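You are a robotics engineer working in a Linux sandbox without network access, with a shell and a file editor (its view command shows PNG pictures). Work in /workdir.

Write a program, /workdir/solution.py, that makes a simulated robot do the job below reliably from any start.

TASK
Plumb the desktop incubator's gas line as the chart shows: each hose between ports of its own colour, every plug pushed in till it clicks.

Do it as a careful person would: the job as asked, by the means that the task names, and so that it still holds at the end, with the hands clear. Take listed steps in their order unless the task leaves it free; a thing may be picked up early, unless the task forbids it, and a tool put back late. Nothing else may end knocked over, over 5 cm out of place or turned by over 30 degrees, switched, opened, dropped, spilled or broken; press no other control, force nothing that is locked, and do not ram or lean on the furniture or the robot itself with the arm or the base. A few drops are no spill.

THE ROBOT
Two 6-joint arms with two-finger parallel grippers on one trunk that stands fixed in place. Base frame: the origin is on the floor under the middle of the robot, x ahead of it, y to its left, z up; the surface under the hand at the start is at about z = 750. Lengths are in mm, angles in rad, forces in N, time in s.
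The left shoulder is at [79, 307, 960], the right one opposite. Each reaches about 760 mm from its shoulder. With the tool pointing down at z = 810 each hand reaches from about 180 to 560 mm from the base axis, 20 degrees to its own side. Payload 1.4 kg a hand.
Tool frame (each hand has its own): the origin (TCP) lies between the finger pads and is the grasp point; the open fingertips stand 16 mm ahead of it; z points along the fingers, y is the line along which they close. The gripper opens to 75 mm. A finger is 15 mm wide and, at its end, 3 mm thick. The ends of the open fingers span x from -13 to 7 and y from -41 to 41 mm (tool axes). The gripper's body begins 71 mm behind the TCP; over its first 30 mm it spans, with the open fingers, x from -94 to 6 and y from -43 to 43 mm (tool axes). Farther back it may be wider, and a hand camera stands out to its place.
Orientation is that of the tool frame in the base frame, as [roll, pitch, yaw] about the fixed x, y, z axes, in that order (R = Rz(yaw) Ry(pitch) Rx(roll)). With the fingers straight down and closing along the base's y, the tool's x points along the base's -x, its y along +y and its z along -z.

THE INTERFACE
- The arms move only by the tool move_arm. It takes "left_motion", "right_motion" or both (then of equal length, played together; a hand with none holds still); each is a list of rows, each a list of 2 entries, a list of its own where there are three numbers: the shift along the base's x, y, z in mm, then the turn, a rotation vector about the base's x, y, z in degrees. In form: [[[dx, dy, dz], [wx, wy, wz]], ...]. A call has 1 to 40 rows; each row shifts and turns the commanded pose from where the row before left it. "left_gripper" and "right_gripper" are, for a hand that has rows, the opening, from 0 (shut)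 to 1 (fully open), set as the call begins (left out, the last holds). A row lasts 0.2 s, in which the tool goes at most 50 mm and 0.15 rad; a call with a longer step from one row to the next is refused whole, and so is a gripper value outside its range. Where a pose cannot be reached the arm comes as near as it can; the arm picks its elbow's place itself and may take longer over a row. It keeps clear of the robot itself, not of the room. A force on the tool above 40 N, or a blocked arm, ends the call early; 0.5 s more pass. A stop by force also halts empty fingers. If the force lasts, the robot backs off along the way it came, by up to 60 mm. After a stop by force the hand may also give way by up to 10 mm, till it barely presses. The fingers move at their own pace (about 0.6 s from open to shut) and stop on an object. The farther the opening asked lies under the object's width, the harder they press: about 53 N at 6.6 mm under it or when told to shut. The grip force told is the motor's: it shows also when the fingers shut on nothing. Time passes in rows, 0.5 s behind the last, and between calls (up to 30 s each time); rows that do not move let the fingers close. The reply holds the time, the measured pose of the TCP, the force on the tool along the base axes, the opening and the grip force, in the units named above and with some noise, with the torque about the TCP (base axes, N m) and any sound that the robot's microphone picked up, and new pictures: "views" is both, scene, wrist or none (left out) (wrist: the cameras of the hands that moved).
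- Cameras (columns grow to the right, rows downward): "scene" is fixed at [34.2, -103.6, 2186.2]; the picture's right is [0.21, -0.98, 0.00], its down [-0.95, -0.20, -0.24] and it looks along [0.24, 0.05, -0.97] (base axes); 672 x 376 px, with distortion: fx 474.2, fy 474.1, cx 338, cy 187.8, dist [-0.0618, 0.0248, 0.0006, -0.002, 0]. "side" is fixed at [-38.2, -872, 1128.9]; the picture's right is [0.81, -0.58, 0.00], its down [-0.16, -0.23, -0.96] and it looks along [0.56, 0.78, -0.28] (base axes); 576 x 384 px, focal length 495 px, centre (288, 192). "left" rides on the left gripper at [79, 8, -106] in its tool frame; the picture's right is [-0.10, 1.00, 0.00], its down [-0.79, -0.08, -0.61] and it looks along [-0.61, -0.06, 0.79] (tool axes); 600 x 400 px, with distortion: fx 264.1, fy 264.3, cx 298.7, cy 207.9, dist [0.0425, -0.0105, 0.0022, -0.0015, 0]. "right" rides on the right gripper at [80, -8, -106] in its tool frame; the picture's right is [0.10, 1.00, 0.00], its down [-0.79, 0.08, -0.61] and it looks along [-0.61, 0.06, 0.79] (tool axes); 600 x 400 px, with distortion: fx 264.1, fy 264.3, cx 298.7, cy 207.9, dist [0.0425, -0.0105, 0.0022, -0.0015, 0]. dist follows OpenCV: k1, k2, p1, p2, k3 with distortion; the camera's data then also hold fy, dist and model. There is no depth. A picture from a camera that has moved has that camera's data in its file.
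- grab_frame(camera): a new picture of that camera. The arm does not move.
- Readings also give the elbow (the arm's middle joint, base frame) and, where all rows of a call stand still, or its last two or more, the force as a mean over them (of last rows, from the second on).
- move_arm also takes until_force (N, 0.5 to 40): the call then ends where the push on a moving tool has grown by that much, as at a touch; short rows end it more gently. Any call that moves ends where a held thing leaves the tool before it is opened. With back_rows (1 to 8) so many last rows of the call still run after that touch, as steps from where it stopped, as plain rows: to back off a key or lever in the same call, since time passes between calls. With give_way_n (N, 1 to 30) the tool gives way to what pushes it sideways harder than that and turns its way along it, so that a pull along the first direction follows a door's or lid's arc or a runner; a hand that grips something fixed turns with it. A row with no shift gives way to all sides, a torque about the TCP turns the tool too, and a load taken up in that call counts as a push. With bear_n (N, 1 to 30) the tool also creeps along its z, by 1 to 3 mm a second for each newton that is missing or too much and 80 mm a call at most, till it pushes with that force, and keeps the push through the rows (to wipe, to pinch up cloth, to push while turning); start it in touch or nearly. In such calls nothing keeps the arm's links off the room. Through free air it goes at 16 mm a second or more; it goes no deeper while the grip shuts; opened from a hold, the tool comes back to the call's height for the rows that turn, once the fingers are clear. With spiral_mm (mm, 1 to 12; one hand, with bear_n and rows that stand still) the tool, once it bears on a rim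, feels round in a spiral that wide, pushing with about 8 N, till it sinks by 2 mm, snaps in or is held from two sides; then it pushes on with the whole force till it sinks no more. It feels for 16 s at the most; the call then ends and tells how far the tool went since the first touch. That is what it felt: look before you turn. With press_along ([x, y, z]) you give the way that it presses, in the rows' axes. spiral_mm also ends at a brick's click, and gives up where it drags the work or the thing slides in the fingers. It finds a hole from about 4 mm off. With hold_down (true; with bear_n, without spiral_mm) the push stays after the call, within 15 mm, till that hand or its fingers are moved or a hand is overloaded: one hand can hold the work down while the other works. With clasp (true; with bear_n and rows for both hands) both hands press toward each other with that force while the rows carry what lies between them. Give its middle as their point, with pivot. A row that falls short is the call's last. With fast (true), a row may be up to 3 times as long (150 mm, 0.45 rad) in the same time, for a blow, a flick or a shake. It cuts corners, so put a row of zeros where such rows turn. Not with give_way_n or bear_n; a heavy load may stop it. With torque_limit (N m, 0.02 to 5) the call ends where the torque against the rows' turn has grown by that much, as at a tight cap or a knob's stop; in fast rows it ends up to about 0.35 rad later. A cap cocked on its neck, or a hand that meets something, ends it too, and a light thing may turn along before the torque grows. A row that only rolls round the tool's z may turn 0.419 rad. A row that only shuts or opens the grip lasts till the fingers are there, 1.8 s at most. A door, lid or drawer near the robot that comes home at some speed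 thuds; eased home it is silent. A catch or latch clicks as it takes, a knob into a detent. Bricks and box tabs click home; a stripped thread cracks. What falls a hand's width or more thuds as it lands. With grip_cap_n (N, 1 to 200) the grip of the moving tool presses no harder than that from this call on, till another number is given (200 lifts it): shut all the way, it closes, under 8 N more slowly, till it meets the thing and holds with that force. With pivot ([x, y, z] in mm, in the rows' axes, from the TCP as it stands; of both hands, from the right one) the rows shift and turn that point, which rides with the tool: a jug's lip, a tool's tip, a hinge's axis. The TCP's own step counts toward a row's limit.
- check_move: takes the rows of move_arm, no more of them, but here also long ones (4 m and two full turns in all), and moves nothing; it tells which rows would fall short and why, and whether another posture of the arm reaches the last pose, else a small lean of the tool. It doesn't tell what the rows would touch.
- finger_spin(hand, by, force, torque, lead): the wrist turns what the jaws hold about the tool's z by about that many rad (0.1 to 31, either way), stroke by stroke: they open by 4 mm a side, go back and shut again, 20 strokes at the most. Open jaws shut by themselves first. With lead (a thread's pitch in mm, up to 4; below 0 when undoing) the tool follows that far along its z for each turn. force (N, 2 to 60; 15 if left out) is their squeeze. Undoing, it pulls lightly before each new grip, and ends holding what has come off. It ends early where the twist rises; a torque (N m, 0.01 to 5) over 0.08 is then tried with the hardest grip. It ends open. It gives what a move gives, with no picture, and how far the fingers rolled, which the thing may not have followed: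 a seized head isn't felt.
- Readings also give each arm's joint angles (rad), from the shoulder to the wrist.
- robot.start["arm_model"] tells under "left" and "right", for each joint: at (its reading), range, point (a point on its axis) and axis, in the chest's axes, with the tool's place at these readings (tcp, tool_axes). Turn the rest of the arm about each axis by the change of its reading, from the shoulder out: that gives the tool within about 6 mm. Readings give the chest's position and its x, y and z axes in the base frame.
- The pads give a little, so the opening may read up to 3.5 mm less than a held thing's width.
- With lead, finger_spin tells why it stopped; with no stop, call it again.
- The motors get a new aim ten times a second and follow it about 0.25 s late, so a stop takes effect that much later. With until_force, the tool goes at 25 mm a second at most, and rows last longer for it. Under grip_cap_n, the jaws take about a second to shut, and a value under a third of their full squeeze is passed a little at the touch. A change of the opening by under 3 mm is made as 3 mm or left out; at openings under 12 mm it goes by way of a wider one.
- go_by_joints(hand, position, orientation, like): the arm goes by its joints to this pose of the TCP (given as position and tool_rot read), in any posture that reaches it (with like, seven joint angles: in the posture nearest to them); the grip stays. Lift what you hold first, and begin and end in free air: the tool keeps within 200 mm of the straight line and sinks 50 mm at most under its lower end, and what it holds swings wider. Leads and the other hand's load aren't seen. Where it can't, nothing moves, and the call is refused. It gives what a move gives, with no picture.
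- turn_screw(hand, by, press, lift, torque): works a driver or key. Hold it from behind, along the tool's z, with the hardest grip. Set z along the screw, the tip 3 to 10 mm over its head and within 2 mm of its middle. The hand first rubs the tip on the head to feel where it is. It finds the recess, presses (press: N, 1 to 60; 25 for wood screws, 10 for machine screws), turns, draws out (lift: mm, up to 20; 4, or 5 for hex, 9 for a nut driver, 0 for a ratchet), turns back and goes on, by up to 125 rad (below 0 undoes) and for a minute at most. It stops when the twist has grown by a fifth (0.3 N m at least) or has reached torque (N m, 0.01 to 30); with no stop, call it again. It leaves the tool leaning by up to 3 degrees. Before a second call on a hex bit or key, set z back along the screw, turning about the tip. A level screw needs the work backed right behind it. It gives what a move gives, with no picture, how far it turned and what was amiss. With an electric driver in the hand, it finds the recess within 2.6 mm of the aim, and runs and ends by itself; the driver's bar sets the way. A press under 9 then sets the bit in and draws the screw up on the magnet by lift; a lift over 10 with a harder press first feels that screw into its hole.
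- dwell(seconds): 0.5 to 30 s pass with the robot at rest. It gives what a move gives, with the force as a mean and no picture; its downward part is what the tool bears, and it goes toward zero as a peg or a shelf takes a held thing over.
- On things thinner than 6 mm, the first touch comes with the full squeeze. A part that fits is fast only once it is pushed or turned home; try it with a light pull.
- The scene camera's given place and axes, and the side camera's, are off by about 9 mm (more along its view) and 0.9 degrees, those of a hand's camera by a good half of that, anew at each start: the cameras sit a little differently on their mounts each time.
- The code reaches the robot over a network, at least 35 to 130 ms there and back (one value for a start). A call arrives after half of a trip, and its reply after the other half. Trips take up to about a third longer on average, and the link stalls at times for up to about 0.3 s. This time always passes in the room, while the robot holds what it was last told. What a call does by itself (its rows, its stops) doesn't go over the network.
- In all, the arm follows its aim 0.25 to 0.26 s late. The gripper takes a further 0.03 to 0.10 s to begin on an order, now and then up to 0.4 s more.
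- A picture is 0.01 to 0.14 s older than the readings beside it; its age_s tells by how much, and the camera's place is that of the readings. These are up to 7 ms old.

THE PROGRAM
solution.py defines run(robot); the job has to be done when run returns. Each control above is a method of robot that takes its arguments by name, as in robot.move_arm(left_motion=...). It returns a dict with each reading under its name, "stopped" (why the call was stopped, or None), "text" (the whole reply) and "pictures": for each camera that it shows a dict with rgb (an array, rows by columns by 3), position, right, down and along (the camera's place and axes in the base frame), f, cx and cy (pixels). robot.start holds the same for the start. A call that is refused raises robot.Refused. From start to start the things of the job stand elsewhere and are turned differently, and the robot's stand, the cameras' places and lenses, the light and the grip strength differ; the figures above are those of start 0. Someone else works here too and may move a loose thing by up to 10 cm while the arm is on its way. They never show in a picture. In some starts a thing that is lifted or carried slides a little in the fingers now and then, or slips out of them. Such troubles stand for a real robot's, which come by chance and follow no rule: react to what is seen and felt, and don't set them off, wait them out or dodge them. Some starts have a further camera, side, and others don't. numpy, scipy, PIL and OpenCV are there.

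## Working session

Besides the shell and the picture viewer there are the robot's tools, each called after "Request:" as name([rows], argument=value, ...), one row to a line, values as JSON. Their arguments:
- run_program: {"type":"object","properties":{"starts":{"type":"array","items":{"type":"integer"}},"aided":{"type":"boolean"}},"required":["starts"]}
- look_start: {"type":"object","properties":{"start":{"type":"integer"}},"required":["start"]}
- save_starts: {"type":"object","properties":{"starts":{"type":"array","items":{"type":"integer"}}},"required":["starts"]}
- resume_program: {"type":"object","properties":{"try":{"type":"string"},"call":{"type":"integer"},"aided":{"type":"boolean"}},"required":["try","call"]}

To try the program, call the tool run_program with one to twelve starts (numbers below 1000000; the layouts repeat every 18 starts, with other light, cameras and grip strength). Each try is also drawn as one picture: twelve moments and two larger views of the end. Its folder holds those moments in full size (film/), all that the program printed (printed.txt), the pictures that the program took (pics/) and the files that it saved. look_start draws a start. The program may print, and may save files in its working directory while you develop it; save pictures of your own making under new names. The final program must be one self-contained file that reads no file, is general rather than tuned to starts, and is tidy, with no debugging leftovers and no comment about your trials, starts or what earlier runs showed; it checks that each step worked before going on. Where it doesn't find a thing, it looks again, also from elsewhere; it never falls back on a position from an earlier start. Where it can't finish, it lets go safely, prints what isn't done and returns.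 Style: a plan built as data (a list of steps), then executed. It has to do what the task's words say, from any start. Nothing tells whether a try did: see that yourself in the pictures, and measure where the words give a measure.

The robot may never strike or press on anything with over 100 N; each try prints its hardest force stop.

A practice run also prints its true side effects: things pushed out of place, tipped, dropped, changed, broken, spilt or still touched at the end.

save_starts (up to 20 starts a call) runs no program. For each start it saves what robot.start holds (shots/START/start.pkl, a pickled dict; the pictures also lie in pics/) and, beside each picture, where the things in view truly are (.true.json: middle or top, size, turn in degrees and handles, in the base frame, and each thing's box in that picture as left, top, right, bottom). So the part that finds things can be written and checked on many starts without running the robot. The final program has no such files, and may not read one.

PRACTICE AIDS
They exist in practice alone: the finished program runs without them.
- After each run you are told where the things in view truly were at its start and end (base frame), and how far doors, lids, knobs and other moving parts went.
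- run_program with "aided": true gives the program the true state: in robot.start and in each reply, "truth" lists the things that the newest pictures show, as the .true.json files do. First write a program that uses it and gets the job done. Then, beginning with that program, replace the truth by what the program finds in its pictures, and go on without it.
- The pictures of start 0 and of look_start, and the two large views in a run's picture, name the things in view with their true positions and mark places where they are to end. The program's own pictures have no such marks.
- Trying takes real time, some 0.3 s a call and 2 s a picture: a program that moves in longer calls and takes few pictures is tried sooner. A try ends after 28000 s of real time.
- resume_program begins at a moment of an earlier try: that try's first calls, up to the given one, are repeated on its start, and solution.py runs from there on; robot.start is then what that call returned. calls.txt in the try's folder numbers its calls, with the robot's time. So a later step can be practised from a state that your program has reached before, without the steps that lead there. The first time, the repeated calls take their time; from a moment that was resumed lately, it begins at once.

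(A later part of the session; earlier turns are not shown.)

```bash
cd /workdir && cat src/b_view.py
```

```text
# ---------------------------------------------------------------- the equipment

TABLE, PORT_HEIGHT, PLUG_HEIGHT, DISC_RADIUS = 750.0, 790.0, 758.0, 12.5
DEVICES = [  # left to right: name, width, port pitch, ports
    ("gas", 70, 0, {"OUT": "black"}),
    ("filter", 110, 56, {"IN": "black", "OUT": "black"}),
    ("splitter", 190, 47, {"IN": "black", "TEST": "yellow", "A": "blue", "B": "green"}),
    ("gas check", 70, 0, {"IN": "yellow"}),
    ("humidifier A", 96, 48, {"IN": "blue", "OUT": "blue"}),
    ("humidifier B", 96, 48, {"IN": "green", "OUT": "green"}),
    ("incubator", 200, 80, {"A": "blue", "B": "green"}),
]
PORTS = [f"{name} {label}" for name, _, _, ports in DEVICES for label in ports]
PORT_COLOURS = [colour for *_, ports in DEVICES for colour in ports.values()]
CHART = [("gas OUT", "filter IN"), ("filter OUT", "splitter IN"), ("splitter TEST", "gas check IN"),
         ("splitter A", "humidifier A IN"), ("splitter B", "humidifier B IN"),
         ("humidifier A OUT", "incubator A"), ("humidifier B OUT", "incubator B")]
LINES = [(PORTS.index(left), PORTS.index(right)) for left, right in CHART]
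MATE = {a: b for line in LINES for a, b in (line, line[::-1])}
FINGER = np.array([[8, 0, 17], [8, 4, 17], [-4, 0, 15], [8, 25, -55], [8, 25, -71], [-65, 0, -71.0]])


# ---------------------------------------------------------------- pictures

class View:
    """A hand camera's picture, with the camera's place and axes."""

    def __init__(self, reply, side, q):
        picture = reply["pictures"][side]
        self.side, self.q, self.gap = side, q, reply[f"{side}_finger_gap"]
        self.rgb = picture["rgb"].astype(np.float32)
        self.focal = np.array([picture["f"], picture.get("fy", picture["f"])])
        self.centre = np.array([picture["cx"], picture["cy"]])
        self.distortion = picture.get("dist", np.zeros(5))
        hand = Rotation.from_euler("xyz", reply[f"{side}_tool_rot"]).as_matrix()
        axes = np.array([picture["right"], picture["down"], picture["along"]]).T
        self.mount = (hand.T @ (picture["position"] - np.array(reply[f"{side}_position"])),
                      Rotation.from_matrix(hand.T @ axes).as_matrix())
        self.seen, self.pixels = [], np.zeros((0, 2))   # ports found, and where
        self.place = self.axes = self.free = None

    def project(self, points, place=None, axes=None):
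        place, axes = (self.place, self.axes) if place is None else (place, axes)
        local = (points - place) @ axes
        flat = np.clip(local[..., :2] / np.maximum(local[..., 2:], 1.0), -1.5, 1.5)
        x, y = flat[..., 0], flat[..., 1]
        k1, k2, p1, p2, k3 = self.distortion
        r = x * x + y * y
        gain = 1 + r * (k1 + r * (k2 + r * k3))
        bent = np.stack([x * gain + 2 * p1 * x * y + p2 * (r + 2 * x * x),
                         y * gain + 2 * p2 * x * y + p1 * (r + 2 * y * y)], -1)
        return bent * self.focal + self.centre

    def sample(self, image, points):
        """An image's values where a 2-d array of points shows; 0 outside."""
        return cv2.remap(image, self.project(points).astype(np.float32), None, cv2.INTER_LINEAR)

    def mask_fingers(self, mount):
        """Sets free: 1 where the gripper does not hide the scene."""
        free = np.ones(self.rgb.shape[:2], np.uint8)
        for sign in (1, -1):
            outline = self.project((FINGER + Y * self.gap / 2) * [1, sign, 1], *mount)
            cv2.fillConvexPoly(free, cv2.convexHull(outline.round().astype(np.int32)), 0)
        free[int(self.project(np.array([8, 0, -55.0]), *mount)[1]):] = 0
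        self.free = cv2.erode(free, np.ones((7, 7)), borderValue=0).astype(np.float32)

    def balance(self):
        """Scales the colours so that the bare table is white at level 1."""
        x, y = np.mgrid[260:490:6, -480:400:6]
        points = np.stack([x, y, np.full(x.shape, TABLE)], -1).astype(float)
        table = self.sample(self.rgb, points)[self.sample(self.free, points) > 0.99]
        if len(table) < 50:
            table = self.rgb[self.free > 0]
        level = table.min(1)
        low, high = np.percentile(level, [50, 90])
        self.rgb = self.rgb / np.maximum(table[(level >= low) & (level <= high)].mean(0), 1e-3)


def fingertips(views, mount):
    """Pixels of the two fingertips; in the brightest of several pictures only they stay dark."""
    grey = np.max([view.rgb.max(2) / np.percentile(view.rgb, 80) for view in views], 0)
    found = {}
    for sign in (1, -1):
        tip = np.array([7, sign * (views[0].gap / 2 + 2), 16])
        left, top = views[0].project(tip, *mount).astype(int) - 30
        patch = cv2.resize(grey[top:top + 75, left:left + 61], None, fx=4, fy=4, interpolation=cv2.INTER_CUBIC)
        level = (np.percentile(patch[-40:], 20) + np.median(patch[:100])) / 2
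        labels, count = ndimage.label(ndimage.binary_opening(patch < level, np.ones((7, 7))))
        if count and labels[-1].any():
            rows, columns = np.nonzero(labels == np.bincount(labels[-1][labels[-1] > 0]).argmax())
            end = rows < rows.min() + 12
            if rows.min() > 0 and 40 < end.sum() < 400:
                found[tuple(tip)] = (np.array([columns[end].mean() + 0.5, rows.min()]) / 4 - 0.5) + [left, top]
    return found


def colour_scores(rgb):
    """How far balanced colours lean toward each hose's; about 1 on a hose, 0 on the table."""
    r, g, b = np.moveaxis(rgb, -1, 0)
    top = rgb.max(-1) + 0.08
    return {"yellow": (np.minimum(r, 1.2 * g) - b) / top / 0.6,
            "blue": np.minimum(b - r, 2.5 * (b - g)) / top / 0.5,
            "green": np.minimum(g - r, 2.0 * (g - b)) / top / 0.45,
            "black": (0.62 - rgb.max(-1)) / 0.35}


def disc_candidates(view, face):
    """Pixels and colours of what looks like a port's disc on the devices' fronts."""
    z, y = np.mgrid[PORT_HEIGHT - 90:PORT_HEIGHT + 90, -750:750]
    points = face(y, z)
    image, free = view.sample(view.rgb, points), view.sample(view.free, points)
    radius = np.hypot(*np.mgrid[-19:20, -19:20])

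    def ring(values, inner, outer):
        kernel = ((radius >= inner) & (radius <= outer)).astype(np.float32)
        return cv2.filter2D(values, -1, kernel / kernel.sum())

    disc, rim = ring(image, 5.5, 9.5), ring(image, 15, 17.5)
    spread = (ring(image ** 2, 5.5, 9.5) - disc ** 2 + ring(image ** 2, 15, 17.5) - rim ** 2).sum(2)
    score = np.linalg.norm(disc - rim, axis=2) / np.sqrt(np.maximum(spread, 0) + 0.003)
    score[(ring(free, 0, 16) < 0.97) | (disc.sum(2) > rim.sum(2))] = 0
    peaks = np.argwhere((score == ndimage.maximum_filter(score, 25)) & (score > 1.2))
    found = []
    for row, column in sorted(peaks, key=lambda peak: -score[tuple(peak)])[:25]:
        scores = colour_scores(disc[row, column])
        colour = max(("yellow", "blue", "green"), key=scores.get)
        found.append((view.project(points[row, column]), colour if scores[colour] > 0.4 else "black"))
    return found


def fit_disc(view, centre, across, plugged):
    """Pixel of the middle of a port's disc, from its outline near where it is expected."""
    angles = np.linspace(0, 2 * np.pi, 48, endpoint=False)
    spokes = np.outer(np.cos(angles), across) + np.outer(np.sin(angles), Z)
    radii = np.arange(6.0, 19.1, 0.25)
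    sight = (view.place - centre) / np.linalg.norm(view.place - centre)
    facing = abs(sight @ np.cross(across, Z))
    if np.linalg.norm(view.place - centre) > 750 * facing:
        return None
    clear = np.ones(len(angles), bool)
    if plugged:
        away = np.array([sight @ across, sight @ Z])
        clear = np.c_[np.cos(angles), np.sin(angles)] @ away > -0.15 * np.linalg.norm(away)
    for reach in (4.0, 2.0, 1.5):
        points = centre + spokes[:, None] * radii[:, None]
        usable = clear & (view.sample(view.free, points)[:, 16:38].min(1) > 0.99)
        if usable.sum() < 20:
            return None
        lines = view.sample(view.rgb, points)[usable]
        contrast = np.median(lines[:, 36:44].mean(1) - lines[:, 10:18].mean(1), 0)
        if np.linalg.norm(contrast) < 0.08:
            return None
        slope = ndimage.gaussian_filter1d(lines @ contrast / (contrast @ contrast), 3, axis=1, order=1)
        index = np.where(np.abs(radii - DISC_RADIUS) <= reach, slope, -1).argmax(1)
        before, peak, after = (slope[np.arange(len(index)), index + k] for k in (-1, 0, 1))
        edge = radii[index] + 0.125 * np.clip((after - before) / np.maximum(2 * peak - before - after, 1e-6), -2, 2)
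        design = np.c_[np.cos(angles), np.sin(angles), np.ones(len(angles))][usable]
        weight = strong = (peak > 0.03) * 1.0
        for _ in range(5):
            fit = np.linalg.solve((design.T * weight) @ design + np.diag([0.01, 0.01, 4]),
                                  (design.T * weight) @ (edge - DISC_RADIUS))
            miss = edge - DISC_RADIUS - design @ fit
            weight = strong / (1 + (miss / 0.5) ** 2)
        centre = centre + fit[0] * across + fit[1] * Z
    good = (strong * (np.abs(miss) < 0.7)).sum()
    return view.project(centre) if good >= max(18, 0.7 * usable.sum()) and abs(fit[2]) < 1.2 else None


# ---------------------------------------------------------------- calibration

class Calibration:
    """Least-squares estimate of the ports' places together with each arm's reading errors.

    Unknowns: the fronts' x and slant and the ports' y; then for each arm six joint
    offsets, three joint sags, and the shift and turn of its camera's mount; then
    x and y of each mark. Marks are plugs that several pictures of the survey show.
    """

    ROW, ARM = 2 + len(PORTS), 15
    PLAY = np.array([1.5, 2, 2, 3, 3, 3]) * 1e-3    # the joints' scatter from picture to picture

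    def __init__(self, chains):
        self.chains, self.views, self.tips, self.plugged = chains, [], [], set()
        places, device, edge = [], [], 430.0
        for index, (_, width, pitch, ports) in enumerate(DEVICES):
            places += [edge - width / 2 + pitch * ((len(ports) - 1) / 2 - k) for k in range(len(ports))]
            device += [index] * len(ports)
            edge -= width + 13
        self.prior = np.r_[525, 0, places, ([0] * 6 + [0, -0.003, -0.017] + [0] * 6) * 2]
        arm = [0.015] * 3 + [0.045] * 3 + [0.008] * 3 + [4] * 3 + [0.01] * 3
        self.spread = np.diag(np.r_[35, 0.05, [0.4] * len(PORTS), arm, arm] ** 2)
        self.spread[2:self.ROW, 2:self.ROW] += 70 ** 2 + 6 ** 2 * np.minimum.outer(device, device)
        self.state, self.weight = self.prior.copy(), np.linalg.inv(self.spread)

    def block(self, side):
        return self.ROW + self.ARM * (side == "right")

    def face(self, y, z):
        return np.stack([self.state[0] - self.state[1] * y, y, z + 0 * y], -1)

    def port(self, index):
        return self.face(self.state[2 + np.asarray(index)], PORT_HEIGHT)

    def room(self, points):
        """How far points lie before the devices' fronts."""
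        return self.state[0] - self.state[1] * points[..., 1] - points[..., 0]

    def point(self, index):
        """Place of a port or, counting on from the ports, of a mark; and its slope to the unknowns."""
        slope = np.zeros((3, len(self.state)))
        if index < len(PORTS):
            slope[0, :2], slope[:2, 2 + index] = (1, -self.state[2 + index]), (-self.heading, 1)
            return self.port(index), slope
        at = self.ROW + 2 * self.ARM + 2 * (index - len(PORTS))
        slope[:2, at:at + 2] = np.eye(2)
        return np.r_[self.state[at:at + 2], PLUG_HEIGHT], slope

    def add_mark(self, sightings):
        """Adds a plug that was seen in several pictures: [(view, place)]."""
        index = len(PORTS) + (len(self.state) - self.ROW - 2 * self.ARM) // 2
        place = np.mean([place[:2] for _, place in sightings], 0)
        self.state, self.prior = np.r_[self.state, place], np.r_[self.prior, place]
        self.weight = linalg.block_diag(self.weight, np.eye(2) / 50 ** 2)
        for view, place in sightings:
            view.seen, view.pixels = view.seen + [index], np.vstack([view.pixels.reshape(-1, 2), view.project(place)])

    @property
    def heading(self):
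        return self.state[1]

    def sag(self, side, q):
        return np.eye(6)[:, 1:4] * (self.chains[side].forward(q)[2][2, 1:4] / 1000)

    def offsets(self, side, q):
        """True joint angles less their readings."""
        at = self.block(side)
        return self.state[at:at + 6] + self.sag(side, q) @ self.state[at + 6:at + 9]

    def mount(self, view):
        at = self.block(view.side) + 9
        return view.mount[0] + self.state[at:at + 3], turn(self.state[at + 3:at + 6]) @ view.mount[1]

    def camera(self, view, play=0):
        """The camera's place and axes, and their slope to the arm's unknowns."""
        position, frame, jacobian = self.chains[view.side].forward(view.q + self.offsets(view.side, view.q) + play)
        place, axes = self.mount(view)
        jacobian[:3] += np.cross(jacobian[3:].T, frame @ place).T
        slope = np.c_[jacobian, jacobian @ self.sag(view.side, view.q), np.kron(np.eye(2), frame)]
        return position + frame @ place, frame @ axes, slope

    @staticmethod
    def image_slope(view, points, place, axes):
        """Pixels of points, and their slope to a shift and a turn of the camera."""
        pixels = view.project(points, place, axes).ravel()
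        moved = [view.project(points, place + 1e-3 * unit, axes).ravel() for unit in (X, Y, Z)]
        moved += [view.project(points, place, turn(1e-5 * unit) @ axes).ravel() for unit in (X, Y, Z)]
        return pixels, (np.array(moved) - pixels).T / np.repeat([1e-3, 1e-5], 3)

    def predict(self, view, ports):
        """Pixels of ports, their slope to the unknowns and to the play, and their own scatter."""
        place, axes, arm = self.camera(view)
        points, motion = (np.array(part) for part in zip(*map(self.point, ports)))
        pixels, slope = self.image_slope(view, points, place, axes)
        design, at = -(slope[:, :3].reshape(-1, 2, 3) @ motion).reshape(len(pixels), -1), self.block(view.side)
        design[:, at:at + self.ARM] = slope @ arm
        play = design[:, at:at + 6] * self.PLAY
        noise = np.where(np.repeat(ports, 2) < len(PORTS), 0.4, 1.0)
        return pixels, design, play, play @ play.T + np.diag(noise ** 2)

    def solve(self, rounds=2):
        for _ in range(rounds):
            normal, pull = self.weight.copy(), self.weight @ (self.prior - self.state)
            for view in self.views:
                if view.seen:
                    pixels, design, _, scatter = self.predict(view, view.seen)
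                    gain, miss = np.linalg.solve(scatter, design).T, view.pixels.ravel() - pixels
                    gain /= max(1.0, miss @ np.linalg.solve(scatter, miss) / len(miss) / 4) ** 0.5
                    normal, pull = normal + gain @ design, pull + gain @ miss
            for view, tip, pixel in self.tips:
                pixels, slope = self.image_slope(view, tip, *self.mount(view))
                at = slice(self.block(view.side) + 9, self.block(view.side) + 15)
                gain = slope.T / np.array([0.5, 1.0]) ** 2
                normal[at, at] += gain @ slope
                pull[at] += gain @ (pixel - pixels)
            self.spread = np.linalg.inv(normal)
            self.state = self.state + self.spread @ pull

    def add_fingertips(self, views):
        found = fingertips(views, self.mount(views[0]))
        self.tips += [(views[0], np.array(tip), pixel) for tip, pixel in found.items()]
        self.solve()
        return len(found) == 2

    def pose(self, view):
        """Sets the view's place, with the joints' play in that picture, and returns the play."""
        play = np.zeros(6)
        if view.seen:
            pixels, _, slope, scatter = self.predict(view, view.seen)
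            play = self.PLAY * (slope.T @ np.linalg.solve(scatter, view.pixels.ravel() - pixels))
        view.place, view.axes, _ = self.camera(view, play)
        return play

    def expect(self, view):
        pixels, design, _, scatter = self.predict(view, np.arange(len(PORTS)))
        return pixels, design @ self.spread @ design.T + scatter

    def recognise(self, view):
        """The largest set of discs in the picture that agrees with the row: {port: pixel}."""
        candidates = disc_candidates(view, self.face)
        pairs = [(port, k) for port in range(len(PORTS)) for k, (_, colour) in enumerate(candidates)
                 if colour == PORT_COLOURS[port]]
        start, best = self.expect(view), (0, {})
        for first in pairs:
            (mean, spread), chosen, merit, options = start, {}, 0, [first]
            while options:
                rated = []
                for port, k in options:
                    at = slice(2 * port, 2 * port + 2)
                    miss, scatter = candidates[k][0] - mean[at], spread[at, at] + 2.0 ** 2 * np.eye(2)
                    distance = miss @ np.linalg.solve(scatter, miss)
                    if distance < 14:
                        rated.append((distance + np.log(np.linalg.det(scatter)), port, k, at, miss, scatter))
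                if not rated:
                    break
                cost, port, k, at, miss, scatter = min(rated, key=lambda entry: entry[0])
                gain = spread[:, at] @ np.linalg.inv(scatter)
                mean, spread = mean + gain @ miss, spread - gain @ spread[at]
                chosen[port], merit = k, merit + 25 - cost
                options = [(p, j) for p, j in pairs if p not in chosen and j not in chosen.values()]
            best = max(best, (merit, chosen), key=lambda entry: entry[0])
        return {port: candidates[k][0] for port, k in best[1].items()}

    def register(self, view, learn=True):
        """Places a picture by the ports that it shows, and learns from it; returns the joints' play."""
        self.pose(view)
        view.mask_fingers(self.mount(view))
        view.balance()
        self.views += [view] * learn
        pixels, spread = self.expect(view)
        inside = np.all((pixels.reshape(-1, 2) > 0) & (pixels.reshape(-1, 2) < view.free.shape[::-1]), 1)
        if learn and inside.any() and np.median(np.diag(spread).reshape(-1, 2).sum(1)[inside]) > 4.0 ** 2:
            found = self.recognise(view)
            if len(found) < 4:
                return self.pose(view)
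            view.seen, view.pixels = list(found), np.array(list(found.values()))
            self.solve(5)
        for _ in range(2):
            self.pose(view)
            found = {port: fit_disc(view, self.port(port), along(self.heading + np.pi / 2), port in self.plugged)
                     for port in range(len(PORTS))}
            view.seen, view.pixels = [port for port in found if found[port] is not None], np.zeros((0, 2))
            while view.seen:
                view.pixels = np.array([found[port] for port in view.seen])
                pixels, design, _, scatter = self.predict(view, view.seen)
                weight = np.linalg.inv(scatter + design @ self.spread @ design.T)
                odd = np.abs(weight @ (view.pixels.ravel() - pixels)) / np.sqrt(np.diag(weight))
                if odd.max() < 4.5:
                    break
                del view.seen[odd.argmax() // 2]
                view.pixels = np.delete(view.pixels, odd.argmax() // 2, 0)
        self.solve(2 * learn)
        return self.pose(view)
```

```bash
cd /workdir && cat src/c_plugs.py src/c_scene.py; cat nn.py sc.py ov.py dry.py
```

```text
# ---------------------------------------------------------------- plugs

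COLOURS = ["black", "yellow", "blue", "green"]
PLUG_RADIUS, PLUG_TIP, PLUG_TAIL = 8.0, 27.0, 20.0     # tip and tail: from the middle of its body
SURE = 0.77                                            # least score of a plug


@dataclass(eq=False)
class Plug:
    colour: str
    place: np.ndarray
    heading: float
    score: float = 1.0
    port: int | None = None         # the port that it sits in

    @property
    def tail(self):
        return self.place - PLUG_TAIL * along(self.heading)


def hose_images(view):
    """How much each pixel looks like hose (0 to 1), with a channel for each colour."""
    light = cv2.blur(cv2.dilate(view.rgb.min(2), np.ones((61, 61))), (41, 41))
    scores = colour_scores(view.rgb / np.maximum(light, 0.3)[..., None])
    scores["black"] -= 1.5 * np.maximum(0, np.max([scores[c] for c in ("yellow", "blue", "green")], 0) - 0.25)
    return cv2.merge([np.clip(1.6 * scores[colour] - 0.3, 0, 1) * view.free for colour in COLOURS])


def outline_scores(view, image, poses, margin):
    """How well a plug's outline at each pose (x, y, heading) parts its colour from the rest."""
    middle = np.c_[poses[:, :2], np.full(len(poses), PLUG_HEIGHT)]
    axis = np.c_[np.cos(poses[:, 2]), np.sin(poses[:, 2]), np.zeros(len(poses))]
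    sight = view.place - middle
    sight /= np.linalg.norm(sight, axis=1, keepdims=True)
    side = np.cross(axis, sight)
    slant = np.linalg.norm(side, axis=1, keepdims=True)
    side /= slant
    facing = np.cross(side, axis)
    rear = facing * np.sign((sight * axis).sum(1, keepdims=True))
    edges = [(s * axis + k * r * side, k * side) for k in (1, -1)
             for s, r in ((-8, 8), (-4, 8), (0, 8), (4, 8), (8, 8))]
    edges += [(10 * axis + 8 * (np.sin(a) * side + np.cos(a) * facing), axis / slant) for a in np.linspace(-0.8, 0.8, 6)]
    edges += [(-10 * axis + 8 * (np.sin(a) * side + np.cos(a) * rear), 0.7 * (np.sign(a) * side - axis / slant))
              for a in (-1.0, -0.8, 0.8, 1.0)]
    edges += [(s * axis + k * r * side, k * side) for k in (1, -1) for s, r in ((-20, 3.3), (-25, 2.5), (-30, 2.5))]
    points, normals = (np.stack(part, 1) for part in zip(*edges))
    points = points + middle[:, None]
    inside, outside = (view.sample(image, points + k * margin * normals) for k in (-1, 1))
    return (inside - outside * (1 + 0.5 * (inside < outside))).mean(1)


def fit_plug(view, image, colour, guess):
    """The plug whose outline fits best near a guess (x, y, heading)."""
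    pose, steps = np.array(guess, float), np.mgrid[-2:3, -2:3, -2:3].reshape(3, -1).T
    for size, margin in ((1.6, 2.5), (0.8, 2.0), (0.35, 1.6)):
        poses = pose + steps * size * [1, 1, 0.06]
        pose = poses[outline_scores(view, image, poses, margin).argmax()]
    return Plug(colour, np.r_[pose[:2], PLUG_HEIGHT], wrap(pose[2]), outline_scores(view, image, pose[None], 2.2)[0])


def table_grid(step):
    x, y = np.mgrid[120:620:step, -700:700:step]
    return np.stack([x, y, np.full(x.shape, PLUG_HEIGHT)], -1).astype(float)


def find_plugs(view, images, calibration):
    """What looks like a plug lying on the table in a picture."""
    grid, found = table_grid(2), []
    reach = np.linalg.norm(grid - view.place, axis=2)
    usable = (calibration.room(grid) > 6) & (reach < 520) & (reach < 3.2 * (view.place[2] - PLUG_HEIGHT))
    seated = [view.project(calibration.port(port) - 19 * along(calibration.heading)) for port in calibration.plugged]
    turns = np.mgrid[-1:2, -1:2, 0:24].reshape(3, -1).T * [3, 3, np.pi / 12]
    for colour, image, above in zip(COLOURS, cv2.split(images), cv2.split(view.sample(images, grid))):
        thick = cv2.GaussianBlur(above, None, 2.5) * usable
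        for peak in np.argwhere((thick == ndimage.maximum_filter(thick, 5)) & (thick > 0.55)):
            poses = turns + np.r_[grid[tuple(peak)][:2], 0]
            scores = outline_scores(view, image, poses, 3.0)
            if scores.max() > 0.25:
                plug = fit_plug(view, image, colour, poses[scores.argmax()])
                pixel, size = view.project(plug.place), view.focal[0] / np.linalg.norm(plug.place - view.place)
                if plug.score > 0.3 and all(np.linalg.norm(pixel - other) > 9 * size for other in seated):
                    found.append(plug)
    return distinct(found)


def distinct(plugs):
    kept = []
    for plug in sorted(plugs, key=lambda plug: -plug.score):
        if all(np.linalg.norm(plug.place - other.place) > 13 for other in kept):
            kept.append(plug)
    return kept


def seated_plug(calibration, port):
    return Plug(PORT_COLOURS[port], calibration.port(port) - 20 * along(calibration.heading), calibration.heading, port=port)


# ---------------------------------------------------------------- hoses
# A hose with its plugs is a chain of 22 links; nodes 1 and 21 are the plugs' middles, 2 and 20 their tails.
# It is springy and at rest in a U. Forces are counted in the table's friction on one link.

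LINK, HOSE_LENGTH = 20.0, 360.0
NODES = np.arange(23)
BENDING = 5100.0 * np.r_[1000, 2, [1] * 17, 2, 1000]
REST_BEND = np.diff(np.clip((NODES[1:] - 11.5) / 4.5, -0.5, 0.5)) * np.pi
RUBBING = np.r_[3.3, 3.3, [1] * 19, 3.3, 3.3]
SEATED_LIFT, AIRBORNE = 0.45, 13.5      # a port's height as a part of a carry's; links that a carry lifts


@dataclass(eq=False)
class Hose:
    plugs: tuple        # at its first and last node
    nodes: np.ndarray   # seen from above
    ports: tuple = ()   # where the plugs belong

    @staticmethod
    def between(first, last, way):
        """The hose along a way from one plug's tail to the other's."""
        way = way + (flat(last.tail) - way[-1]) * np.linspace(0, 1, len(way)) ** 8
        middle = np.interp(np.linspace(0, len(way) - 1, 19), np.arange(len(way)), way)
        ends = [flat(plug.tail) + LINK * np.exp(1j * plug.heading) * np.array([1, 2]) for plug in (first, last)]
        return Hose((first, last), np.r_[ends[0][::-1], middle, ends[1]])

    @property
    def seats(self):
        return {plug.port for plug in self.plugs} - {None}

    @property
    def curl(self):
        """1 if it bends to the left on its way from the first plug, else -1."""
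        links = np.diff(self.nodes[6:17])
        return np.copysign(1, np.angle(links[1:] / links[:-1]).sum())

    @property
    def looped(self):
        """Whether it crosses itself."""
        links, apart = np.diff(self.nodes), self.nodes[None] - self.nodes[:-1, None]
        sides = (apart / links[:, None]).imag
        parts = np.triu(sides[:, 1:] * sides[:, :-1] < 0, 2) | np.tril(sides[:, 1:] * sides[:, :-1] < 0, -2)
        return bool((parts & parts.T).any())

    def reversed(self):
        return Hose(self.plugs[::-1], self.nodes[::-1], self.ports[::-1])

    def balls(self, skip=(0, 0)):
        """Balls (x, y, z, radius) that stand for it, but for those between two nodes."""
        at = np.arange(0, 22.1, 0.25)
        at = at[(at < skip[0]) | (at >= skip[1])]
        radius = np.interp(at, [0, 0.5, 1.5, 2, 20, 20.5, 21.5, 22], [5, 8, 8, 2.5, 2.5, 8, 8, 5])
        height = TABLE + radius
        for plug, links in zip(self.plugs, (at, 22 - at)):
            if plug.port is not None:
                height = np.maximum(height, np.interp(links, [3, 11], [PORT_HEIGHT, TABLE]))
                radius = radius + 8 * (links < 2)
        return np.c_[raised(np.interp(at, NODES, self.nodes), height), radius]

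    def drag(self, held, stages, calibration):
        """Foresees several ways of carrying the held nodes through stages (place, turn, lift).

        A last stage without lift lets go. Returns the hoses as they end up, and where their nodes rubbed.
        """
        middle, count = self.nodes[held].mean(), len(stages[-1][0])
        stages = [np.array([part + np.zeros(count) for part in stage], complex) for stage in [(middle, 0, 0), *stages]]
        path = [before + (after - before) * t for before, after in zip(stages, stages[1:])
                for t in np.linspace(0, 1, int(np.abs((after - before).T * [1, 60, 40]).max() / 10) + 2)[1:]]
        nodes, links_off = np.tile(self.nodes, (count, 1)), np.abs(NODES - np.mean(held))
        state = np.c_[nodes[:, 0].real, nodes[:, 0].imag, np.unwrap(np.angle(np.diff(nodes)))]
        bends = np.diff(np.eye(24)[2:], axis=0)
        stiffness, preload = bends.T * BENDING @ bends, bends.T * BENDING @ REST_BEND * self.curl
        seated, rubbed = self.plugs[1].port is not None, []
        for step, (place, swing, lift) in enumerate(path + path[-1:] * 3):
            lift, anchors, pinned = lift[0].real, nodes.copy(), (NODES > 19) & seated
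            rubbing = (RUBBING * np.clip(links_off - AIRBORNE * lift ** 0.5, 0.001, 1)
                       * np.clip(21 - NODES - AIRBORNE * SEATED_LIFT ** 0.5, 0.001, 1) ** seated)
            anchors[:, pinned] = self.nodes[pinned]
            if lift or step < len(path):
                anchors[:, held] = place[:, None] + np.outer(np.exp(1j * swing), self.nodes[held] - middle)
                pinned[held] = True
            length = LINK * (1 - 0.14 * lift ** 1.5 * ((links_off[1:] < 10) & (abs(NODES[1:] - 11.5) < 9)))
            for turn_ in range(8):
                links = length * np.exp(1j * state[:, 2:])
                nodes = np.cumsum(np.c_[flat(state), links], 1)
                slope = np.c_[np.tile([1, 1j], (count, 1)), 1j * links][:, None] * np.tri(23, 24, 1)
                weight = np.where(pinned, 300, rubbing / np.maximum(np.abs(nodes - anchors), 0.05 if turn_ else 3))
                pull = weight * (nodes - anchors) + 3 * ~pinned * np.maximum(0, 7 - calibration.room(raised(nodes, 0)))
                weight = weight + 3 * (calibration.room(raised(nodes, 0)) < 7)
                back = slope.conj().transpose(0, 2, 1)
                state = state - np.linalg.solve(stiffness + (back @ (weight[..., None] * slope)).real,
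                                                (state @ stiffness - preload)[..., None] + (back @ pull[..., None]).real)[..., 0]
            rubbed.append(nodes[:, rubbing > 0.5])
        hoses = [replace(self, nodes=row, plugs=tuple(
            replace(plug, place=raised(end[1], plug.place[2]), heading=np.angle(end[0] - end[2]))
            for plug, end in zip(self.plugs, (row, row[::-1])))) for row in nodes]
        return hoses, np.hstack(rubbed)


class Scene:
    """What several pictures from above show together: the loose plugs and the hoses' ways."""

    def __init__(self, views, calibration):
        self.calibration, self.views = calibration, [(view, hose_images(view)) for view in views]
        self.sightings = [(view, plug) for view, images in self.views for plug in find_plugs(view, images, calibration)]
        self.plugs = distinct([plug for _, plug in self.sightings if plug.score > 0.55])
        self.costs, self.shown = {}, {}

    def filled(self, points):
        """For a 2-d array of points, how surely hose of each colour is there; nan where unseen."""
        least, count = np.ones((*points.shape[:2], len(COLOURS)), np.float32), np.zeros(points.shape[:2])
        for view, images in self.views:
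            ray = points - view.place.astype(np.float32)
            foot = view.place[:2] + ray[..., :2] * ((TABLE - view.place[2]) / ray[..., 2:])
            near = (np.einsum("...i,...i", ray, ray) < 520 ** 2) & (self.calibration.room(foot) > 2)
            if near.any():
                box = ndimage.find_objects(near.astype(np.int8))[0]
                pixels = view.project(points[box]).astype(np.float32)
                seen = near[box] & (cv2.remap(view.free, pixels, None, cv2.INTER_LINEAR) > 0.99)
                np.minimum(least[box], cv2.remap(images, pixels, None, cv2.INTER_LINEAR), out=least[box], where=seen[..., None])
                count[box] += seen
        return np.where((count > (points[..., 2] > PLUG_HEIGHT))[..., None], least, np.nan)

    def shows_plug(self, port):
        """Whether a plug stands out of this port, or the pictures cannot tell."""
        back, aside, up = np.mgrid[26:50:3, -5:6:2, -6:7:2].reshape(3, 8, -1)
        points = self.calibration.port(port) + np.stack([-back, aside, up], -1)
        seen = np.fmax.reduce(self.filled(points)[..., COLOURS.index(PORT_COLOURS[port])], 1)
        seen = seen[~np.isnan(seen)]
        self.shown[port] = round(float(seen.mean()), 2) if len(seen) > 2 else None
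        return len(seen) < 3 or seen.mean() > 0.3

    @cached_property
    def charts(self):
        """For each colour a top view, 2 mm a cell, of where hose lies or hangs; 0.5 where unseen."""
        layers = reduce(np.fmax, (self.filled((table_grid(2) + Z * up).astype(np.float32)) for up in range(-5, 34, 4)))
        return dict(zip(COLOURS, cv2.split(cv2.GaussianBlur(np.nan_to_num(layers, nan=0.5), None, 0.6))))

    def trace(self, plug, others):
        """The best smooth ways of a hose's length from a plug, to each other plug and to anywhere: (cost, way)."""
        origin, step = flat(table_grid(100)[0, 0]), 5.0
        bends = np.array([-0.36, -0.22, -0.11, -0.04, 0, 0.04, 0.11, 0.22, 0.36])
        ways, heading, cost = np.array([[flat(plug.tail)]]), np.array([plug.heading + np.pi]), np.zeros(1)
        best = [(np.inf, None)] * (len(others) + 1)
        for length in np.arange(step, HOSE_LENGTH + 40, step):
            heading = (heading[:, None] + bends).ravel()
            place = np.repeat(ways[:, -1], len(bends)) + step * np.exp(1j * heading)
            cell = (place - origin) / 2
            seen = ndimage.map_coordinates(self.charts[plug.colour], [cell.real, cell.imag], order=1, cval=0.5)
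            cost = (cost[:, None] + 5 * bends ** 2).ravel() + 2 * np.maximum(0, 0.8 - seen) ** 2
            order = np.argsort(cost)
            cells = np.round(np.c_[cell.real, cell.imag, heading / 0.12][order]) @ [1e7, 1e3, 1]
            keep = order[np.sort(np.unique(cells, return_index=True)[1])[:1000]]
            ways, heading, cost = np.c_[ways[keep // len(bends)], place[keep]], heading[keep], cost[keep]
            totals = [cost + np.abs(ways[:, -1] - flat(other.tail)) ** 2 / 25 + 8 * (1 - np.cos(heading - other.heading))
                      for other in others] + [cost]
            for k, total in enumerate(totals):
                rated = total.min() + ((length - HOSE_LENGTH) / 12) ** 2
                if rated < best[k][0]:
                    best[k] = rated, ways[total.argmin()]
        return best

    def hoses(self, colour):
        """The hoses of a colour that fit the pictures best, each with the ports that it has to join."""
        lines = [line for line in LINES if PORT_COLOURS[line[0]] == colour]
        seated = [seated_plug(self.calibration, port) for line in lines for port in line if port in self.calibration.plugged]
        loose = [plug for plug in self.plugs if plug.colour == colour][:3 * len(lines)] * (len(seated) < 2 * len(lines))
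        options = []
        for plug in seated + loose:
            mate = [other for other in seated if other.port == MATE.get(plug.port)]
            others = mate or [other for other in seated + loose if other is not plug
                              and (other.port is None or plug.port is None and MATE[other.port] not in self.calibration.plugged)]
            for other, (cost, way) in zip(others + [None] * (not mate), self.trace(plug, others)):
                if other is None:
                    heading = np.angle(way[-1] - way[-4])
                    other = Plug(colour, raised(way[-1], PLUG_HEIGHT) + PLUG_TAIL * along(heading), heading, 0.0)
                doubt = sum(np.interp(end.score, [0, 0.55, 0.85], [25, 15, 0]) - 200 * (end.port is not None) for end in (plug, other))
                options.append((cost + doubt, Hose.between(plug, other, way)))

        def misfit(chosen):
            total = sum(cost - 70 for cost, _ in chosen)
            for (_, one), (_, other) in combinations(chosen, 2):
                total += 1000 * bool(set(one.plugs) & set(other.plugs))
                total += 4 * (np.abs(one.nodes[:, None] - flat(other.balls())).min(1) < 5).sum()
            return total

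        chosen = min((chosen for count in range(len(lines) + 1) for chosen in combinations(options, count)), key=misfit)
        self.costs[colour] = [round(float(c) + 200 * len(h.seats)) for c, h in chosen]
        hoses = [hose if hose.curl > 0 else hose.reversed() for _, hose in chosen]
        hoses.sort(key=lambda hose: (not hose.seats, -hose.nodes.imag.mean()))
        for hose in hoses:
            line = next((line for line in lines if hose.seats & set(line)), lines[0])
            lines.remove(line)
            hose.ports = line[::-1] if hose.plugs[0].port == line[1] or hose.plugs[1].port == line[0] else line
        return hoses
import sys,re
# compact notes: one line per take
r=sys.argv[1];out=[];cur=''
for l in open(f'runs/{r}/notes.txt'):
    m=re.match(r'\[(\d+)\] +(.*)',l.rstrip())
    if not m: continue
    n,t=m.groups();t=re.sub(r' +',' ',t).replace('[ ','[').replace('humidifier ','h').replace('splitter ','s').replace('incubator ','i').replace('filter ','f').replace("'",'')
    if t.startswith(('hoses','order','costs')):
        if '-v' in sys.argv: out+=[cur,f'   {t}'];cur=''
    elif t.startswith('TAKE'): out.append(cur);cur=f'[{n}] '+re.sub(r' t [\d.]+| lean 32| gap 31.0','',t[5:])
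    elif t.startswith('push'): cur+=' P'+t.split()[1]+('*' if 'snap' in t else '')
    elif t.startswith('land'): cur+=' l'+(re.sub(r'\.\d*','',t[t.index('['):]) if '-l' in sys.argv else '')
    elif t.startswith('down'): cur+=' d'+re.sub(r'\.\d*','',t[5:])
    elif t.startswith('pre'): cur+=' pre'+t.split()[-1]
    elif t.startswith('stand'): pass
    elif t.startswith('gap'): cur+=' g'+t[4:]
    else: cur+=' '+t.replace('Failed','')[:70]
print('\n'.join(o for o in out+[cur] if o))
# rebuild the scans of a run; draw top views
import sys,time
from tools_view import *
src=open('solution.py').read();exec(src[:src.index('_view = Arm.view')])
def mk(chains,n,d):
    q=chains[n].inverse(np.array(d[n+'_position']),Rotation.from_euler('xyz',d[n+'_tool_rot']).as_matrix(),np.array(d[n+'_joint angles'])[JOINTS]);return View(d,n,q)
class FR:
    def __init__(s,st): s.start=st
def show(st): return [(a,(g.arm.side,g.spot[:2].round().tolist(),round(np.degrees(g.heading)),g.link,round(np.degrees(g.lean)),g.gap,bool(g.flip)) if isinstance(g,Grasp) else g,*r) for a,g,*r in st]
class Run:
    def __init__(s,name):
        s.L=rlog(name);s.K=pickle.load(open(f'runs/{name}/keep.pkl','rb'));s.job=Job(FR(s.L[0]['d']));s.C=s.job.calibration
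    def scene(s,k):
        n,vs,state,pl,tr=s.K[k];C=s.C;C.state=state;C.plugged=set(pl);V=[]
        for i,side,place,axes in vs:
            v=mk(C.chains,side,s.L[i]['d']);v.place,v.axes=place,axes;v.mask_fingers(C.mount(v));v.balance();V.append(v)
        s.n=n;s.tr=tr if isinstance(tr,list) else [];s.V=V;S=Scene(V,C);s.H=[h for c in COLOURS for h in S.hoses(c)];return S
    def planner(s): return Planner(s.H,s.C,s.job.arms,s.tr)
RGB={'black':(0,0,0),'yellow':(220,180,0),'blue':(30,80,255),'green':(0,160,40)}
def top(S,H=(),sc=1.5,ylim=(-620,620),extra=()):
    im=np.full((250,700,3),255.)
    for c in COLOURS:
        ch=S.charts[c];a=np.where(np.abs(ch-.5)<.01,.04,ch)[...,None];im=im*(1-a)+a*np.array(RGB[c])
    im=cv2.resize(im.astype(np.uint8),None,fx=sc,fy=sc);px=lambda p:(int(((p[1]+700)/2+.5)*sc),int(((p[0]-120)/2+.5)*sc))
    for h in H:
        for z in h.nodes[2:-2]: cv2.circle(im,px([z.real,z.imag]),1,(255,0,0),-1)
        for p in h.plugs:
            if p.port is None: col=(255,0,0) if p.score>0 else (255,0,255);cv2.circle(im,px(p.place),int(5*sc),col,1);cv2.line(im,px(p.place),px(p.place+27*along(p.heading)),col,1)
    for h in extra: cv2.polylines(im,[np.array([px([z.real,z.imag]) for z in h.nodes])],False,(0,200,220),1,cv2.LINE_AA)
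    for k in range(14): cv2.circle(im,px(S.calibration.port(k)),4,RGB[PORT_COLOURS[k]],-1 if k in S.calibration.plugged else 1)
    return up(im[int(25*sc):int(228*sc),int((ylim[0]+700)/2*sc):int((ylim[1]+700)/2*sc)])
if __name__=='__main__':
    R=Run(sys.argv[1]);ims=[];plan='-p' in sys.argv
    for k in ([int(a) for a in sys.argv[2:] if a!='-p'] or range(len(R.K))):
        t=time.time();S=R.scene(k);t1=time.time();im=top(S,R.H,sc=1.2);cv2.putText(im,f'{k}:{R.n}',(4,235),0,.6,(255,0,0),2);im[-1]=0;ims.append(im)
        if plan:
            st=R.planner().steps();print(k,S.costs,round(t1-t,1),round(time.time()-t1,1),show(st));print('\n'.join(NOTES));NOTES.clear()
    save('tmp/a.png',grid(ims,2))
from tools_view import *
def pic(L,i):
    p=L[i]['d']['pictures'];im=up(next(iter(p.values()))['rgb']).copy();cv2.putText(im,str(i),(4,20),0,.7,(255,0,0),2);return im
def isov(l):
    d=l['d'];return l['call']!='start' and d.get('pictures') and any(abs(d.get(n+'_position',[0,0,0])[2]-975)<20 for n in d['pictures'])
if __name__=='__main__':
    L=rlog(sys.argv[1])
    I=[int(a) for a in sys.argv[2:]] or [i for i,l in enumerate(L) if i>15 and isov(l)]
    ims=[pic(L,i) for i in I]
    if len(sys.argv)==2: ims=[cv2.resize(im[110:390,40:560],None,fx=.85,fy=.85,interpolation=cv2.INTER_AREA) for im in ims];[cv2.putText(im,str(i),(4,20),0,.7,(255,0,0),2) for im,i in zip(ims,I)]
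    save('tmp/a.png',grid(ims,3 if len(ims)>4 else 2))
# kinematic stand-in robot: checks row limits, joint limits and exceptions in the motion code
exec(open('sc.py').read().split("if __name__")[0])
class Fake:
    class Refused(Exception): pass
    def __init__(s,st): s.start=st;s.d=dict(st,stopped=None,text='');s.ch={n:Chain(st,n) for n in('left','right')};s.n=0;s.rows=0;s.worst=9
    def go_by_joints(s,**k): return dict(s.d)
    def move_arm(s,**k):
        s.n+=1;f=3 if k.get('fast') else 1;s.d['heard']='snap' if f>1 else None
        for n in ('left','right'):
            assert len(k.get(n+'_motion',[]))<=40
            if n+'_gripper' in k: s.d[n+'_finger_gap']=max(GAP[0]*(s.d[n+'_position'][2]<800),75*k[n+'_gripper'])
            for a,b in k.get(n+'_motion',[]):
                assert np.linalg.norm(a)<50*f and np.linalg.norm(np.radians(b))<.15*f;s.rows+=1
                s.d[n+'_position']=np.add(s.d[n+'_position'],a);R=Rotation.from_rotvec(b,degrees=True)*Rotation.from_euler('xyz',s.d[n+'_tool_rot']);s.d[n+'_tool_rot']=R.as_euler('xyz')
                q=np.array(s.d[n+'_joint angles']);w=s.ch[n].inverse(s.d[n+'_position'],R.as_matrix(),q[JOINTS]);q[JOINTS]=w;s.d[n+'_joint angles']=q
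                m=min((w-s.ch[n].limits[:,0]).min(),(s.ch[n].limits[:,1]-w).min())
                if m<0: print('limit',n,f,w.round(2).tolist())
        return dict(s.d)
GAP=[15]
R=Run(sys.argv[1] if len(sys.argv)>1 else '015_start7');F=Fake(R.L[0]['d']);job=Job(F);R.job=job;R.C=C=job.calibration
Arm.look=lambda self,learn=False:R.V[0];fit0=fit_plug
def land(self,point,goal,frame,way,press,old=Arm.land):
    old(self,point,goal,frame,way,press);return goal
Arm.land=land
for k in [int(a) for a in sys.argv[2:]] or (0,9,18):
    fit_plug=fit0;Scene=globals().get('Scene0',Scene);S=R.scene(k);fit_plug=lambda v,im,c,g:Plug(c,np.r_[g[:2],758],g[2])
    Scene0=Scene;Scene=lambda v,c:S
    for a in job.arms.values(): job.park(a)
    Arm.look=lambda self,learn=False:R.V[0]
    H=job.scan();st=Planner(H,C,job.arms,job.setbacks).steps();print(show(st));GAP[0]=4 if st[0][1].link else 15
    for a,*g in st: getattr(job,a)(*g)
    job.take(st[0][1]);job.carry(np.array([450,st[0][1].spot[1],800]),st[0][1].frame);job.recover()
print('calls',F.n,'rows',F.rows,[n for n in NOTES if 'STUCK' in n or 'LOST' in n])
```

```bash
cd /workdir && python3 nn.py 017_start1 | head -120
```

```text
 survey 14 [542.4 -0. 403.7]
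[23] black left [434.8 321.6] -26 pre0.65 d[-3 0 0] d[-1 -0 -0] g14.5 SEAT fIN l l P22 P28*
[43] black left [504.5 391.2] 3 pre0.62 d[-2 2 0] d[-0 0 0] g14.2 SEAT gas OUT l P28*
[62] green right [451.2 -225.5] -17 pre0.99 d[-3 -0 -0] d[0 0 -0] g14.8 SEAT hB OUT l P28*
[80] green right [477.3 -317.6] -22 pre0.99 d[-3 -0 -0] d[-1 -0 -0] g14.5 SEAT iB l P28 P34*
[102] blue left [420. 37.6] -21 pre0.99 d[-2 -1 0] d[-1 -0 0] g14.8 SEAT sA +100 l P28 P34*
[123] blue left [408.8 -44.8] -59 link 3 gap 20.0 d[-4 0 1] g3.5 LAY [480.7 -51.1] -17
[140] blue right [485.8 -54.8] -34 pre0.99 d[0 3 0] g14.5 SEAT hA IN l l l P28*
[159] yellow left [440.4 218.5] 6 pre1.0 d[-3 -0 -0] d[-0 -1 -0] g15.1 SEAT gas check IN l l P28 P34*
[181] yellow left [433.6 240. ] 60 pre0.99 d[-1 1 0] g14.8 SEAT sTEST l l P28 P34*
[203] blue right [440. -375.6] 21 link 4 gap 20.0 d[-3 2 -1] g2.9 LAY [478.9 -167.6] 0
[219] blue right [481.4 -168. ] 7 pre0.98 d[-1 0 -0] g14.2 SEAT hA OUT l P28*
[237] blue right [364. -361.2] -79 link 6 gap 20.0 d[-2 -3 0] g3.5 LAY [452.7 -320.7] -17
[254] blue right [410. -310.2] -54 pre0.98 d[-1 -1 -0] g15.1 SEAT iA l l l l P28 P34 l l l l P28 P34 l l l l P28 P34 l l l l P28 P34 l l l l P28 P34 l l l l P28 P34 l l l l P28 P34 FAILED (the plug did not click)
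[315] blue right [416.4 -300. ] -56 gap 26.0 pre0.97 d[-1 -2 -0] g14.8 SEAT iA l l l l P28 P34 l l l l P28 P34 l l l P28 P34 l l l l P28 P34 l l l l P28 P34 l l l l P28 P34 l l l l P28 P34 FAILED (the plug did not click)
[375] blue right [421.2 -295.2] -51 pre0.97 d[-2 -2 -0] g14.8 LAY [478.9 -313.4] -34
[392] blue right [472.4 -310.8] -41 pre0.96 d[-1 -0 -0] g14.8 LAY [453.9 -313.4] -34
[409] blue right [448. -312.4] -45 pre0.96 d[-2 -1 -0] g15.1 LAY [453.7 -341.4] -34
[426] blue right [446.4 -336.8] -48 pre0.98 d[-1 -1 -0] g15.1 LAY [478.8 -338. ] -34
[443] blue right [474. -335.2] -42 pre0.98 d[-1 -2 -0] g14.8 LAY [423.9 -322.3] -34
[460] blue right [418.9 -324.2] -52 pre0.98 d[-2 -2 -0] d[-0 1 -0] g15.1 SEAT iA l l l P28 P34 l l l l P28 P34 l l l l P28 P34 l l l l P28 P34 l l l l P28 P34 l l l l P28 P34 l l l l P28 P34 FAILED (the plug did not click)
[521] blue right [423.2 -315.4] -53 lean 16 pre1.0 d[-1 -2 -1] g14.8 LAY [423.7 -341.7] -17
[538] blue right [425.6 -330. ] -56 gap 26.0 pre0.98 d[-2 -2 -0] g15.1 LAY [478.8 -359.2] -34
[555] blue right [477.2 -346.8] -44 link 3 gap 20.0 d[-2 -2 -0] g3.5 LAY [479. -320.] -34
[572] blue right [473.4 -318. ] -39 lean 16 pre1.0 d[-1 -0 -0] g14.5 LAY [389. -329.] 34
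[589] blue right [394.8 -323.6] -29 pre0.99 d[-3 -1 -0] d[-1 0 -0] g14.8 LAY [479.1 -313.3] -34
[607] blue right [472. -315.2] -2 link 3 gap 20.0 d[-3 -2 -0] g3.2 LAY [454.1 -313.3] -34
```

```bash
cd /workdir && awk -F'[][]' '$2>=254 && $2<=345' runs/017_start1/notes.txt | cut -c1-150 | head -110
```

```text
[254]    hoses {'black': [4, 17], 'yellow': [4], 'blue': [15, 5], 'green': [11, 12]} 0.97
[254]    order 12:0.0 6:1.0 2+50:1.8
[254]    costs [('seat', 0.0)]
[254] TAKE blue right [ 410.  -310.2] -54   lean 32 gap 31.0 t 873.1
[256]   pre [1.2 2.5 0. ] -2 0.98
[257]   down [-1.4 -1.5 -0.1]
[258]   gap 15.1
[258] SEAT incubator A 
[259]   stand 4 15.1
[260]   land 0 0 [ 2.8 -0.1  1.8]
[261]   land 0 0 [5.2 0.  1.7]
[262]   land 0 0 [ 5.1 -0.   1.6]
[263]   land 0 0 [ 3.   0.2 -1.6]
[264]   push 28 None True [ 8.8 -0.2  3.3]
[265]   push 34 None True [ 9.7 -0.   5.3]
[266]   land -3.5 0 [ 7.8 -0.   5.4]
[267]   land -3.5 0 [7.6 0.1 5.2]
[268]   land -3.5 0 [ 7.6 -0.1  4.8]
[269]   land -3.5 0 [ 7.5 -0.3  4.4]
[270]   push 28 None True [8.2 0.2 3.6]
[271]   push 34 None True [9.4 0.1 5.1]
[272]   land 3.5 0 [ 7.9  0.1 -2.3]
[273]   land 3.5 0 [ 7.5 -0.  -2.1]
[274]   land 3.5 0 [ 7.4  0.2 -1.9]
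[275]   land 3.5 0 [ 7.1  0.2 -1.6]
[276]   push 28 None True [ 7.6 -0.2  3.3]
[277]   push 34 None True [10.2  0.3  6. ]
[278]   land 0 3.5 [ 7.5 -3.2  1.5]
[279]   land 0 3.5 [ 7.2 -2.8  1.5]
[280]   land 0 3.5 [ 7.  -2.5  1.3]
[281]   land 0 3.5 [ 6.7 -2.5  1.2]
[282]   push 28 None True [7.9 0.2 3.7]
[283]   push 34 None True [8.8 0.4 5.4]
[284]   land 0 -3.5 [6.8 4.  1.4]
[285]   land 0 -3.5 [6.8 3.6 1.2]
[286]   land 0 -3.5 [6.8 3.3 1.2]
[287]   land 0 -3.5 [6.7 3.2 1. ]
[288]   push 28 None True [ 7.2 -0.1  3. ]
[289]   push 34 None True [10.7  0.4  6.1]
[290]   land -7 0 [ 7.5 -0.3  6.8]
[291]   land -7 0 [ 7.6 -0.3  6.4]
[292]   land -7 0 [ 7.8 -0.1  5.8]
[293]   land -7 0 [ 8.  -0.2  5.4]
[294]   push 28 None True [ 8.5 -0.   2.5]
[295]   push 34 None True [10.   0.2  5. ]
[296]   land 7 0 [ 8.1 -0.3 -7.5]
[297]   land 7 0 [ 8.1 -0.3 -7.2]
[298]   land 7 0 [ 7.9 -0.3 -6.6]
[299]   land 7 0 [ 7.6 -0.2 -6.1]
[300]   push 28 None True [8.6 0.1 2.4]
[301]   push 34 None True [9.  0.3 3.8]
[301] FAILED Failed('the plug did not click')
[315]    hoses {'black': [4, 15], 'yellow': [4], 'blue': [15, 4], 'green': [7, 12]} 0.99
[315]    order 12:0.7 6:1.0 2+50:1.9
[315]    costs [('seat', 0.45)]
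[315] TAKE blue right [ 416.4 -300. ] -56   lean 32 gap 26.0 t 1078.6
[317]   pre [2.7 0.5 0. ] 3 0.97
[318]   down [-1.7 -2.3 -0.3]
[319]   gap 14.8
[319] SEAT incubator A 
[320]   stand 4 14.8
[321]   land 0 0 [ 3.6 -0.2  2. ]
[322]   land 0 0 [ 3.9 -0.1  1.9]
[323]   land 0 0 [ 5.6 -0.1  1.9]
[324]   land 0 0 [ 2.9  0.1 -2.3]
[325]   push 28 None True [ 3.9  0.1 -1.1]
[326]   push 34 None True [7.7 0.1 6.2]
[327]   land -3.5 0 [6.1 0.1 5.7]
[328]   land -3.5 0 [ 6.2 -0.2  5.6]
[329]   land -3.5 0 [5.9 0.1 5. ]
[330]   land -3.5 0 [6.  0.1 4.5]
[331]   push 28 None True [ 7.  -0.   4.3]
[332]   push 34 None True [10.   0.4  6.8]
[333]   land 3.5 0 [ 6.9 -0.1 -1.7]
[334]   land 3.5 0 [ 6.7 -0.1 -1.6]
[335]   land 3.5 0 [ 6.6 -0.1 -1.4]
[336]   push 28 None True [ 7.8 -0.2  4.3]
[337]   push 34 None True [9.2 0.5 6.8]
[338]   land 0 3.5 [ 6.5 -3.4  1.7]
[339]   land 0 3.5 [ 6.  -2.9  1.6]
[340]   land 0 3.5 [ 5.9 -2.8  1.6]
[341]   land 0 3.5 [ 6.1 -2.2  1.6]
[342]   push 28 None False [5.6 0.6 2.9]
[343]   push 34 None True [7.6 0.2 5.3]
[344]   land 0 -3.5 [6.4 3.8 1.4]
[345]   land 0 -3.5 [6.5 3.5 1.4]
```

```bash
cd /workdir && grep -E "push|land|SEAT" runs/017_start1/notes.txt | awk -F'[][]' '$2<=240' | cut -c1-150; ls runs/018_start1 runs/017_start1; cat runs/018_start1/printed.txt | tail -20
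```

```text
[27] SEAT filter IN 
[29]   land 0 0 [-2.3  1.2 -2.2]
[30]   land 0 0 [-1.4 -0.1  1.4]
[31]   push 22 None False [1.2 0.3 1.6]
[32]   push 28 snap False [6.2 1.  1.7]
[48] SEAT gas OUT 
[50]   land 0 0 [ 0.4 -0.3  1.3]
[51]   push 28 snap False [7.5 1.6 2.1]
[66] SEAT humidifier B OUT 
[68]   land 0 0 [ 1.8 -0.2  0.8]
[69]   push 28 snap False [ 9.6 -0.1  1.3]
[85] SEAT incubator B 
[87]   land 0 0 [1.  1.1 0.9]
[88]   push 28 None False [7.4 0.3 1.1]
[89]   push 34 snap True [10.4  1.3  3.3]
[106] SEAT splitter A +100
[108]   land 0 0 [0.8 0.7 1.2]
[109]   push 28 None False [ 5.2 -0.4  1.3]
[110]   push 34 snap True [10.3  1.3  3.4]
[143] SEAT humidifier A IN 
[145]   land 0 0 [-2.4 -1.6  0.8]
[146]   land 0 0 [-3.2 -1.5 -2.3]
[147]   land 0 0 [-2.  -0.9  0.8]
[148]   push 28 snap False [4.8 1.3 1.5]
[163] SEAT gas check IN 
[165]   land 0 0 [1.2 1.9 2.3]
[166]   land 0 0 [ 0.4 -0.6  0.3]
[167]   push 28 None False [-0.1 -0.6  0.7]
[168]   push 34 snap True [10.5  2.5  3.7]
[185] SEAT splitter TEST 
[187]   land 0 0 [-1.2 -1.7 -0.7]
[188]   land 0 0 [-0.5  0.7  1.1]
[189]   push 28 None False [ 3.7 -0.9  1.3]
[190]   push 34 snap True [10.1  1.2  3.7]
[223] SEAT humidifier A OUT 
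[225]   land 0 0 [ 1.3 -0.2  1. ]
[226]   push 28 snap False [8.9 0.3 1.5]
runs/017_start1:
calls.txt
film
film.png
keep.pkl
log.pkl
notes.txt
pics
printed.txt
solution.py

runs/018_start1:
calls.txt
film
film.png
keep.pkl
log.pkl
notes.txt
pics
printed.txt
solution.py
real 390 cpu 9 MB 216
```

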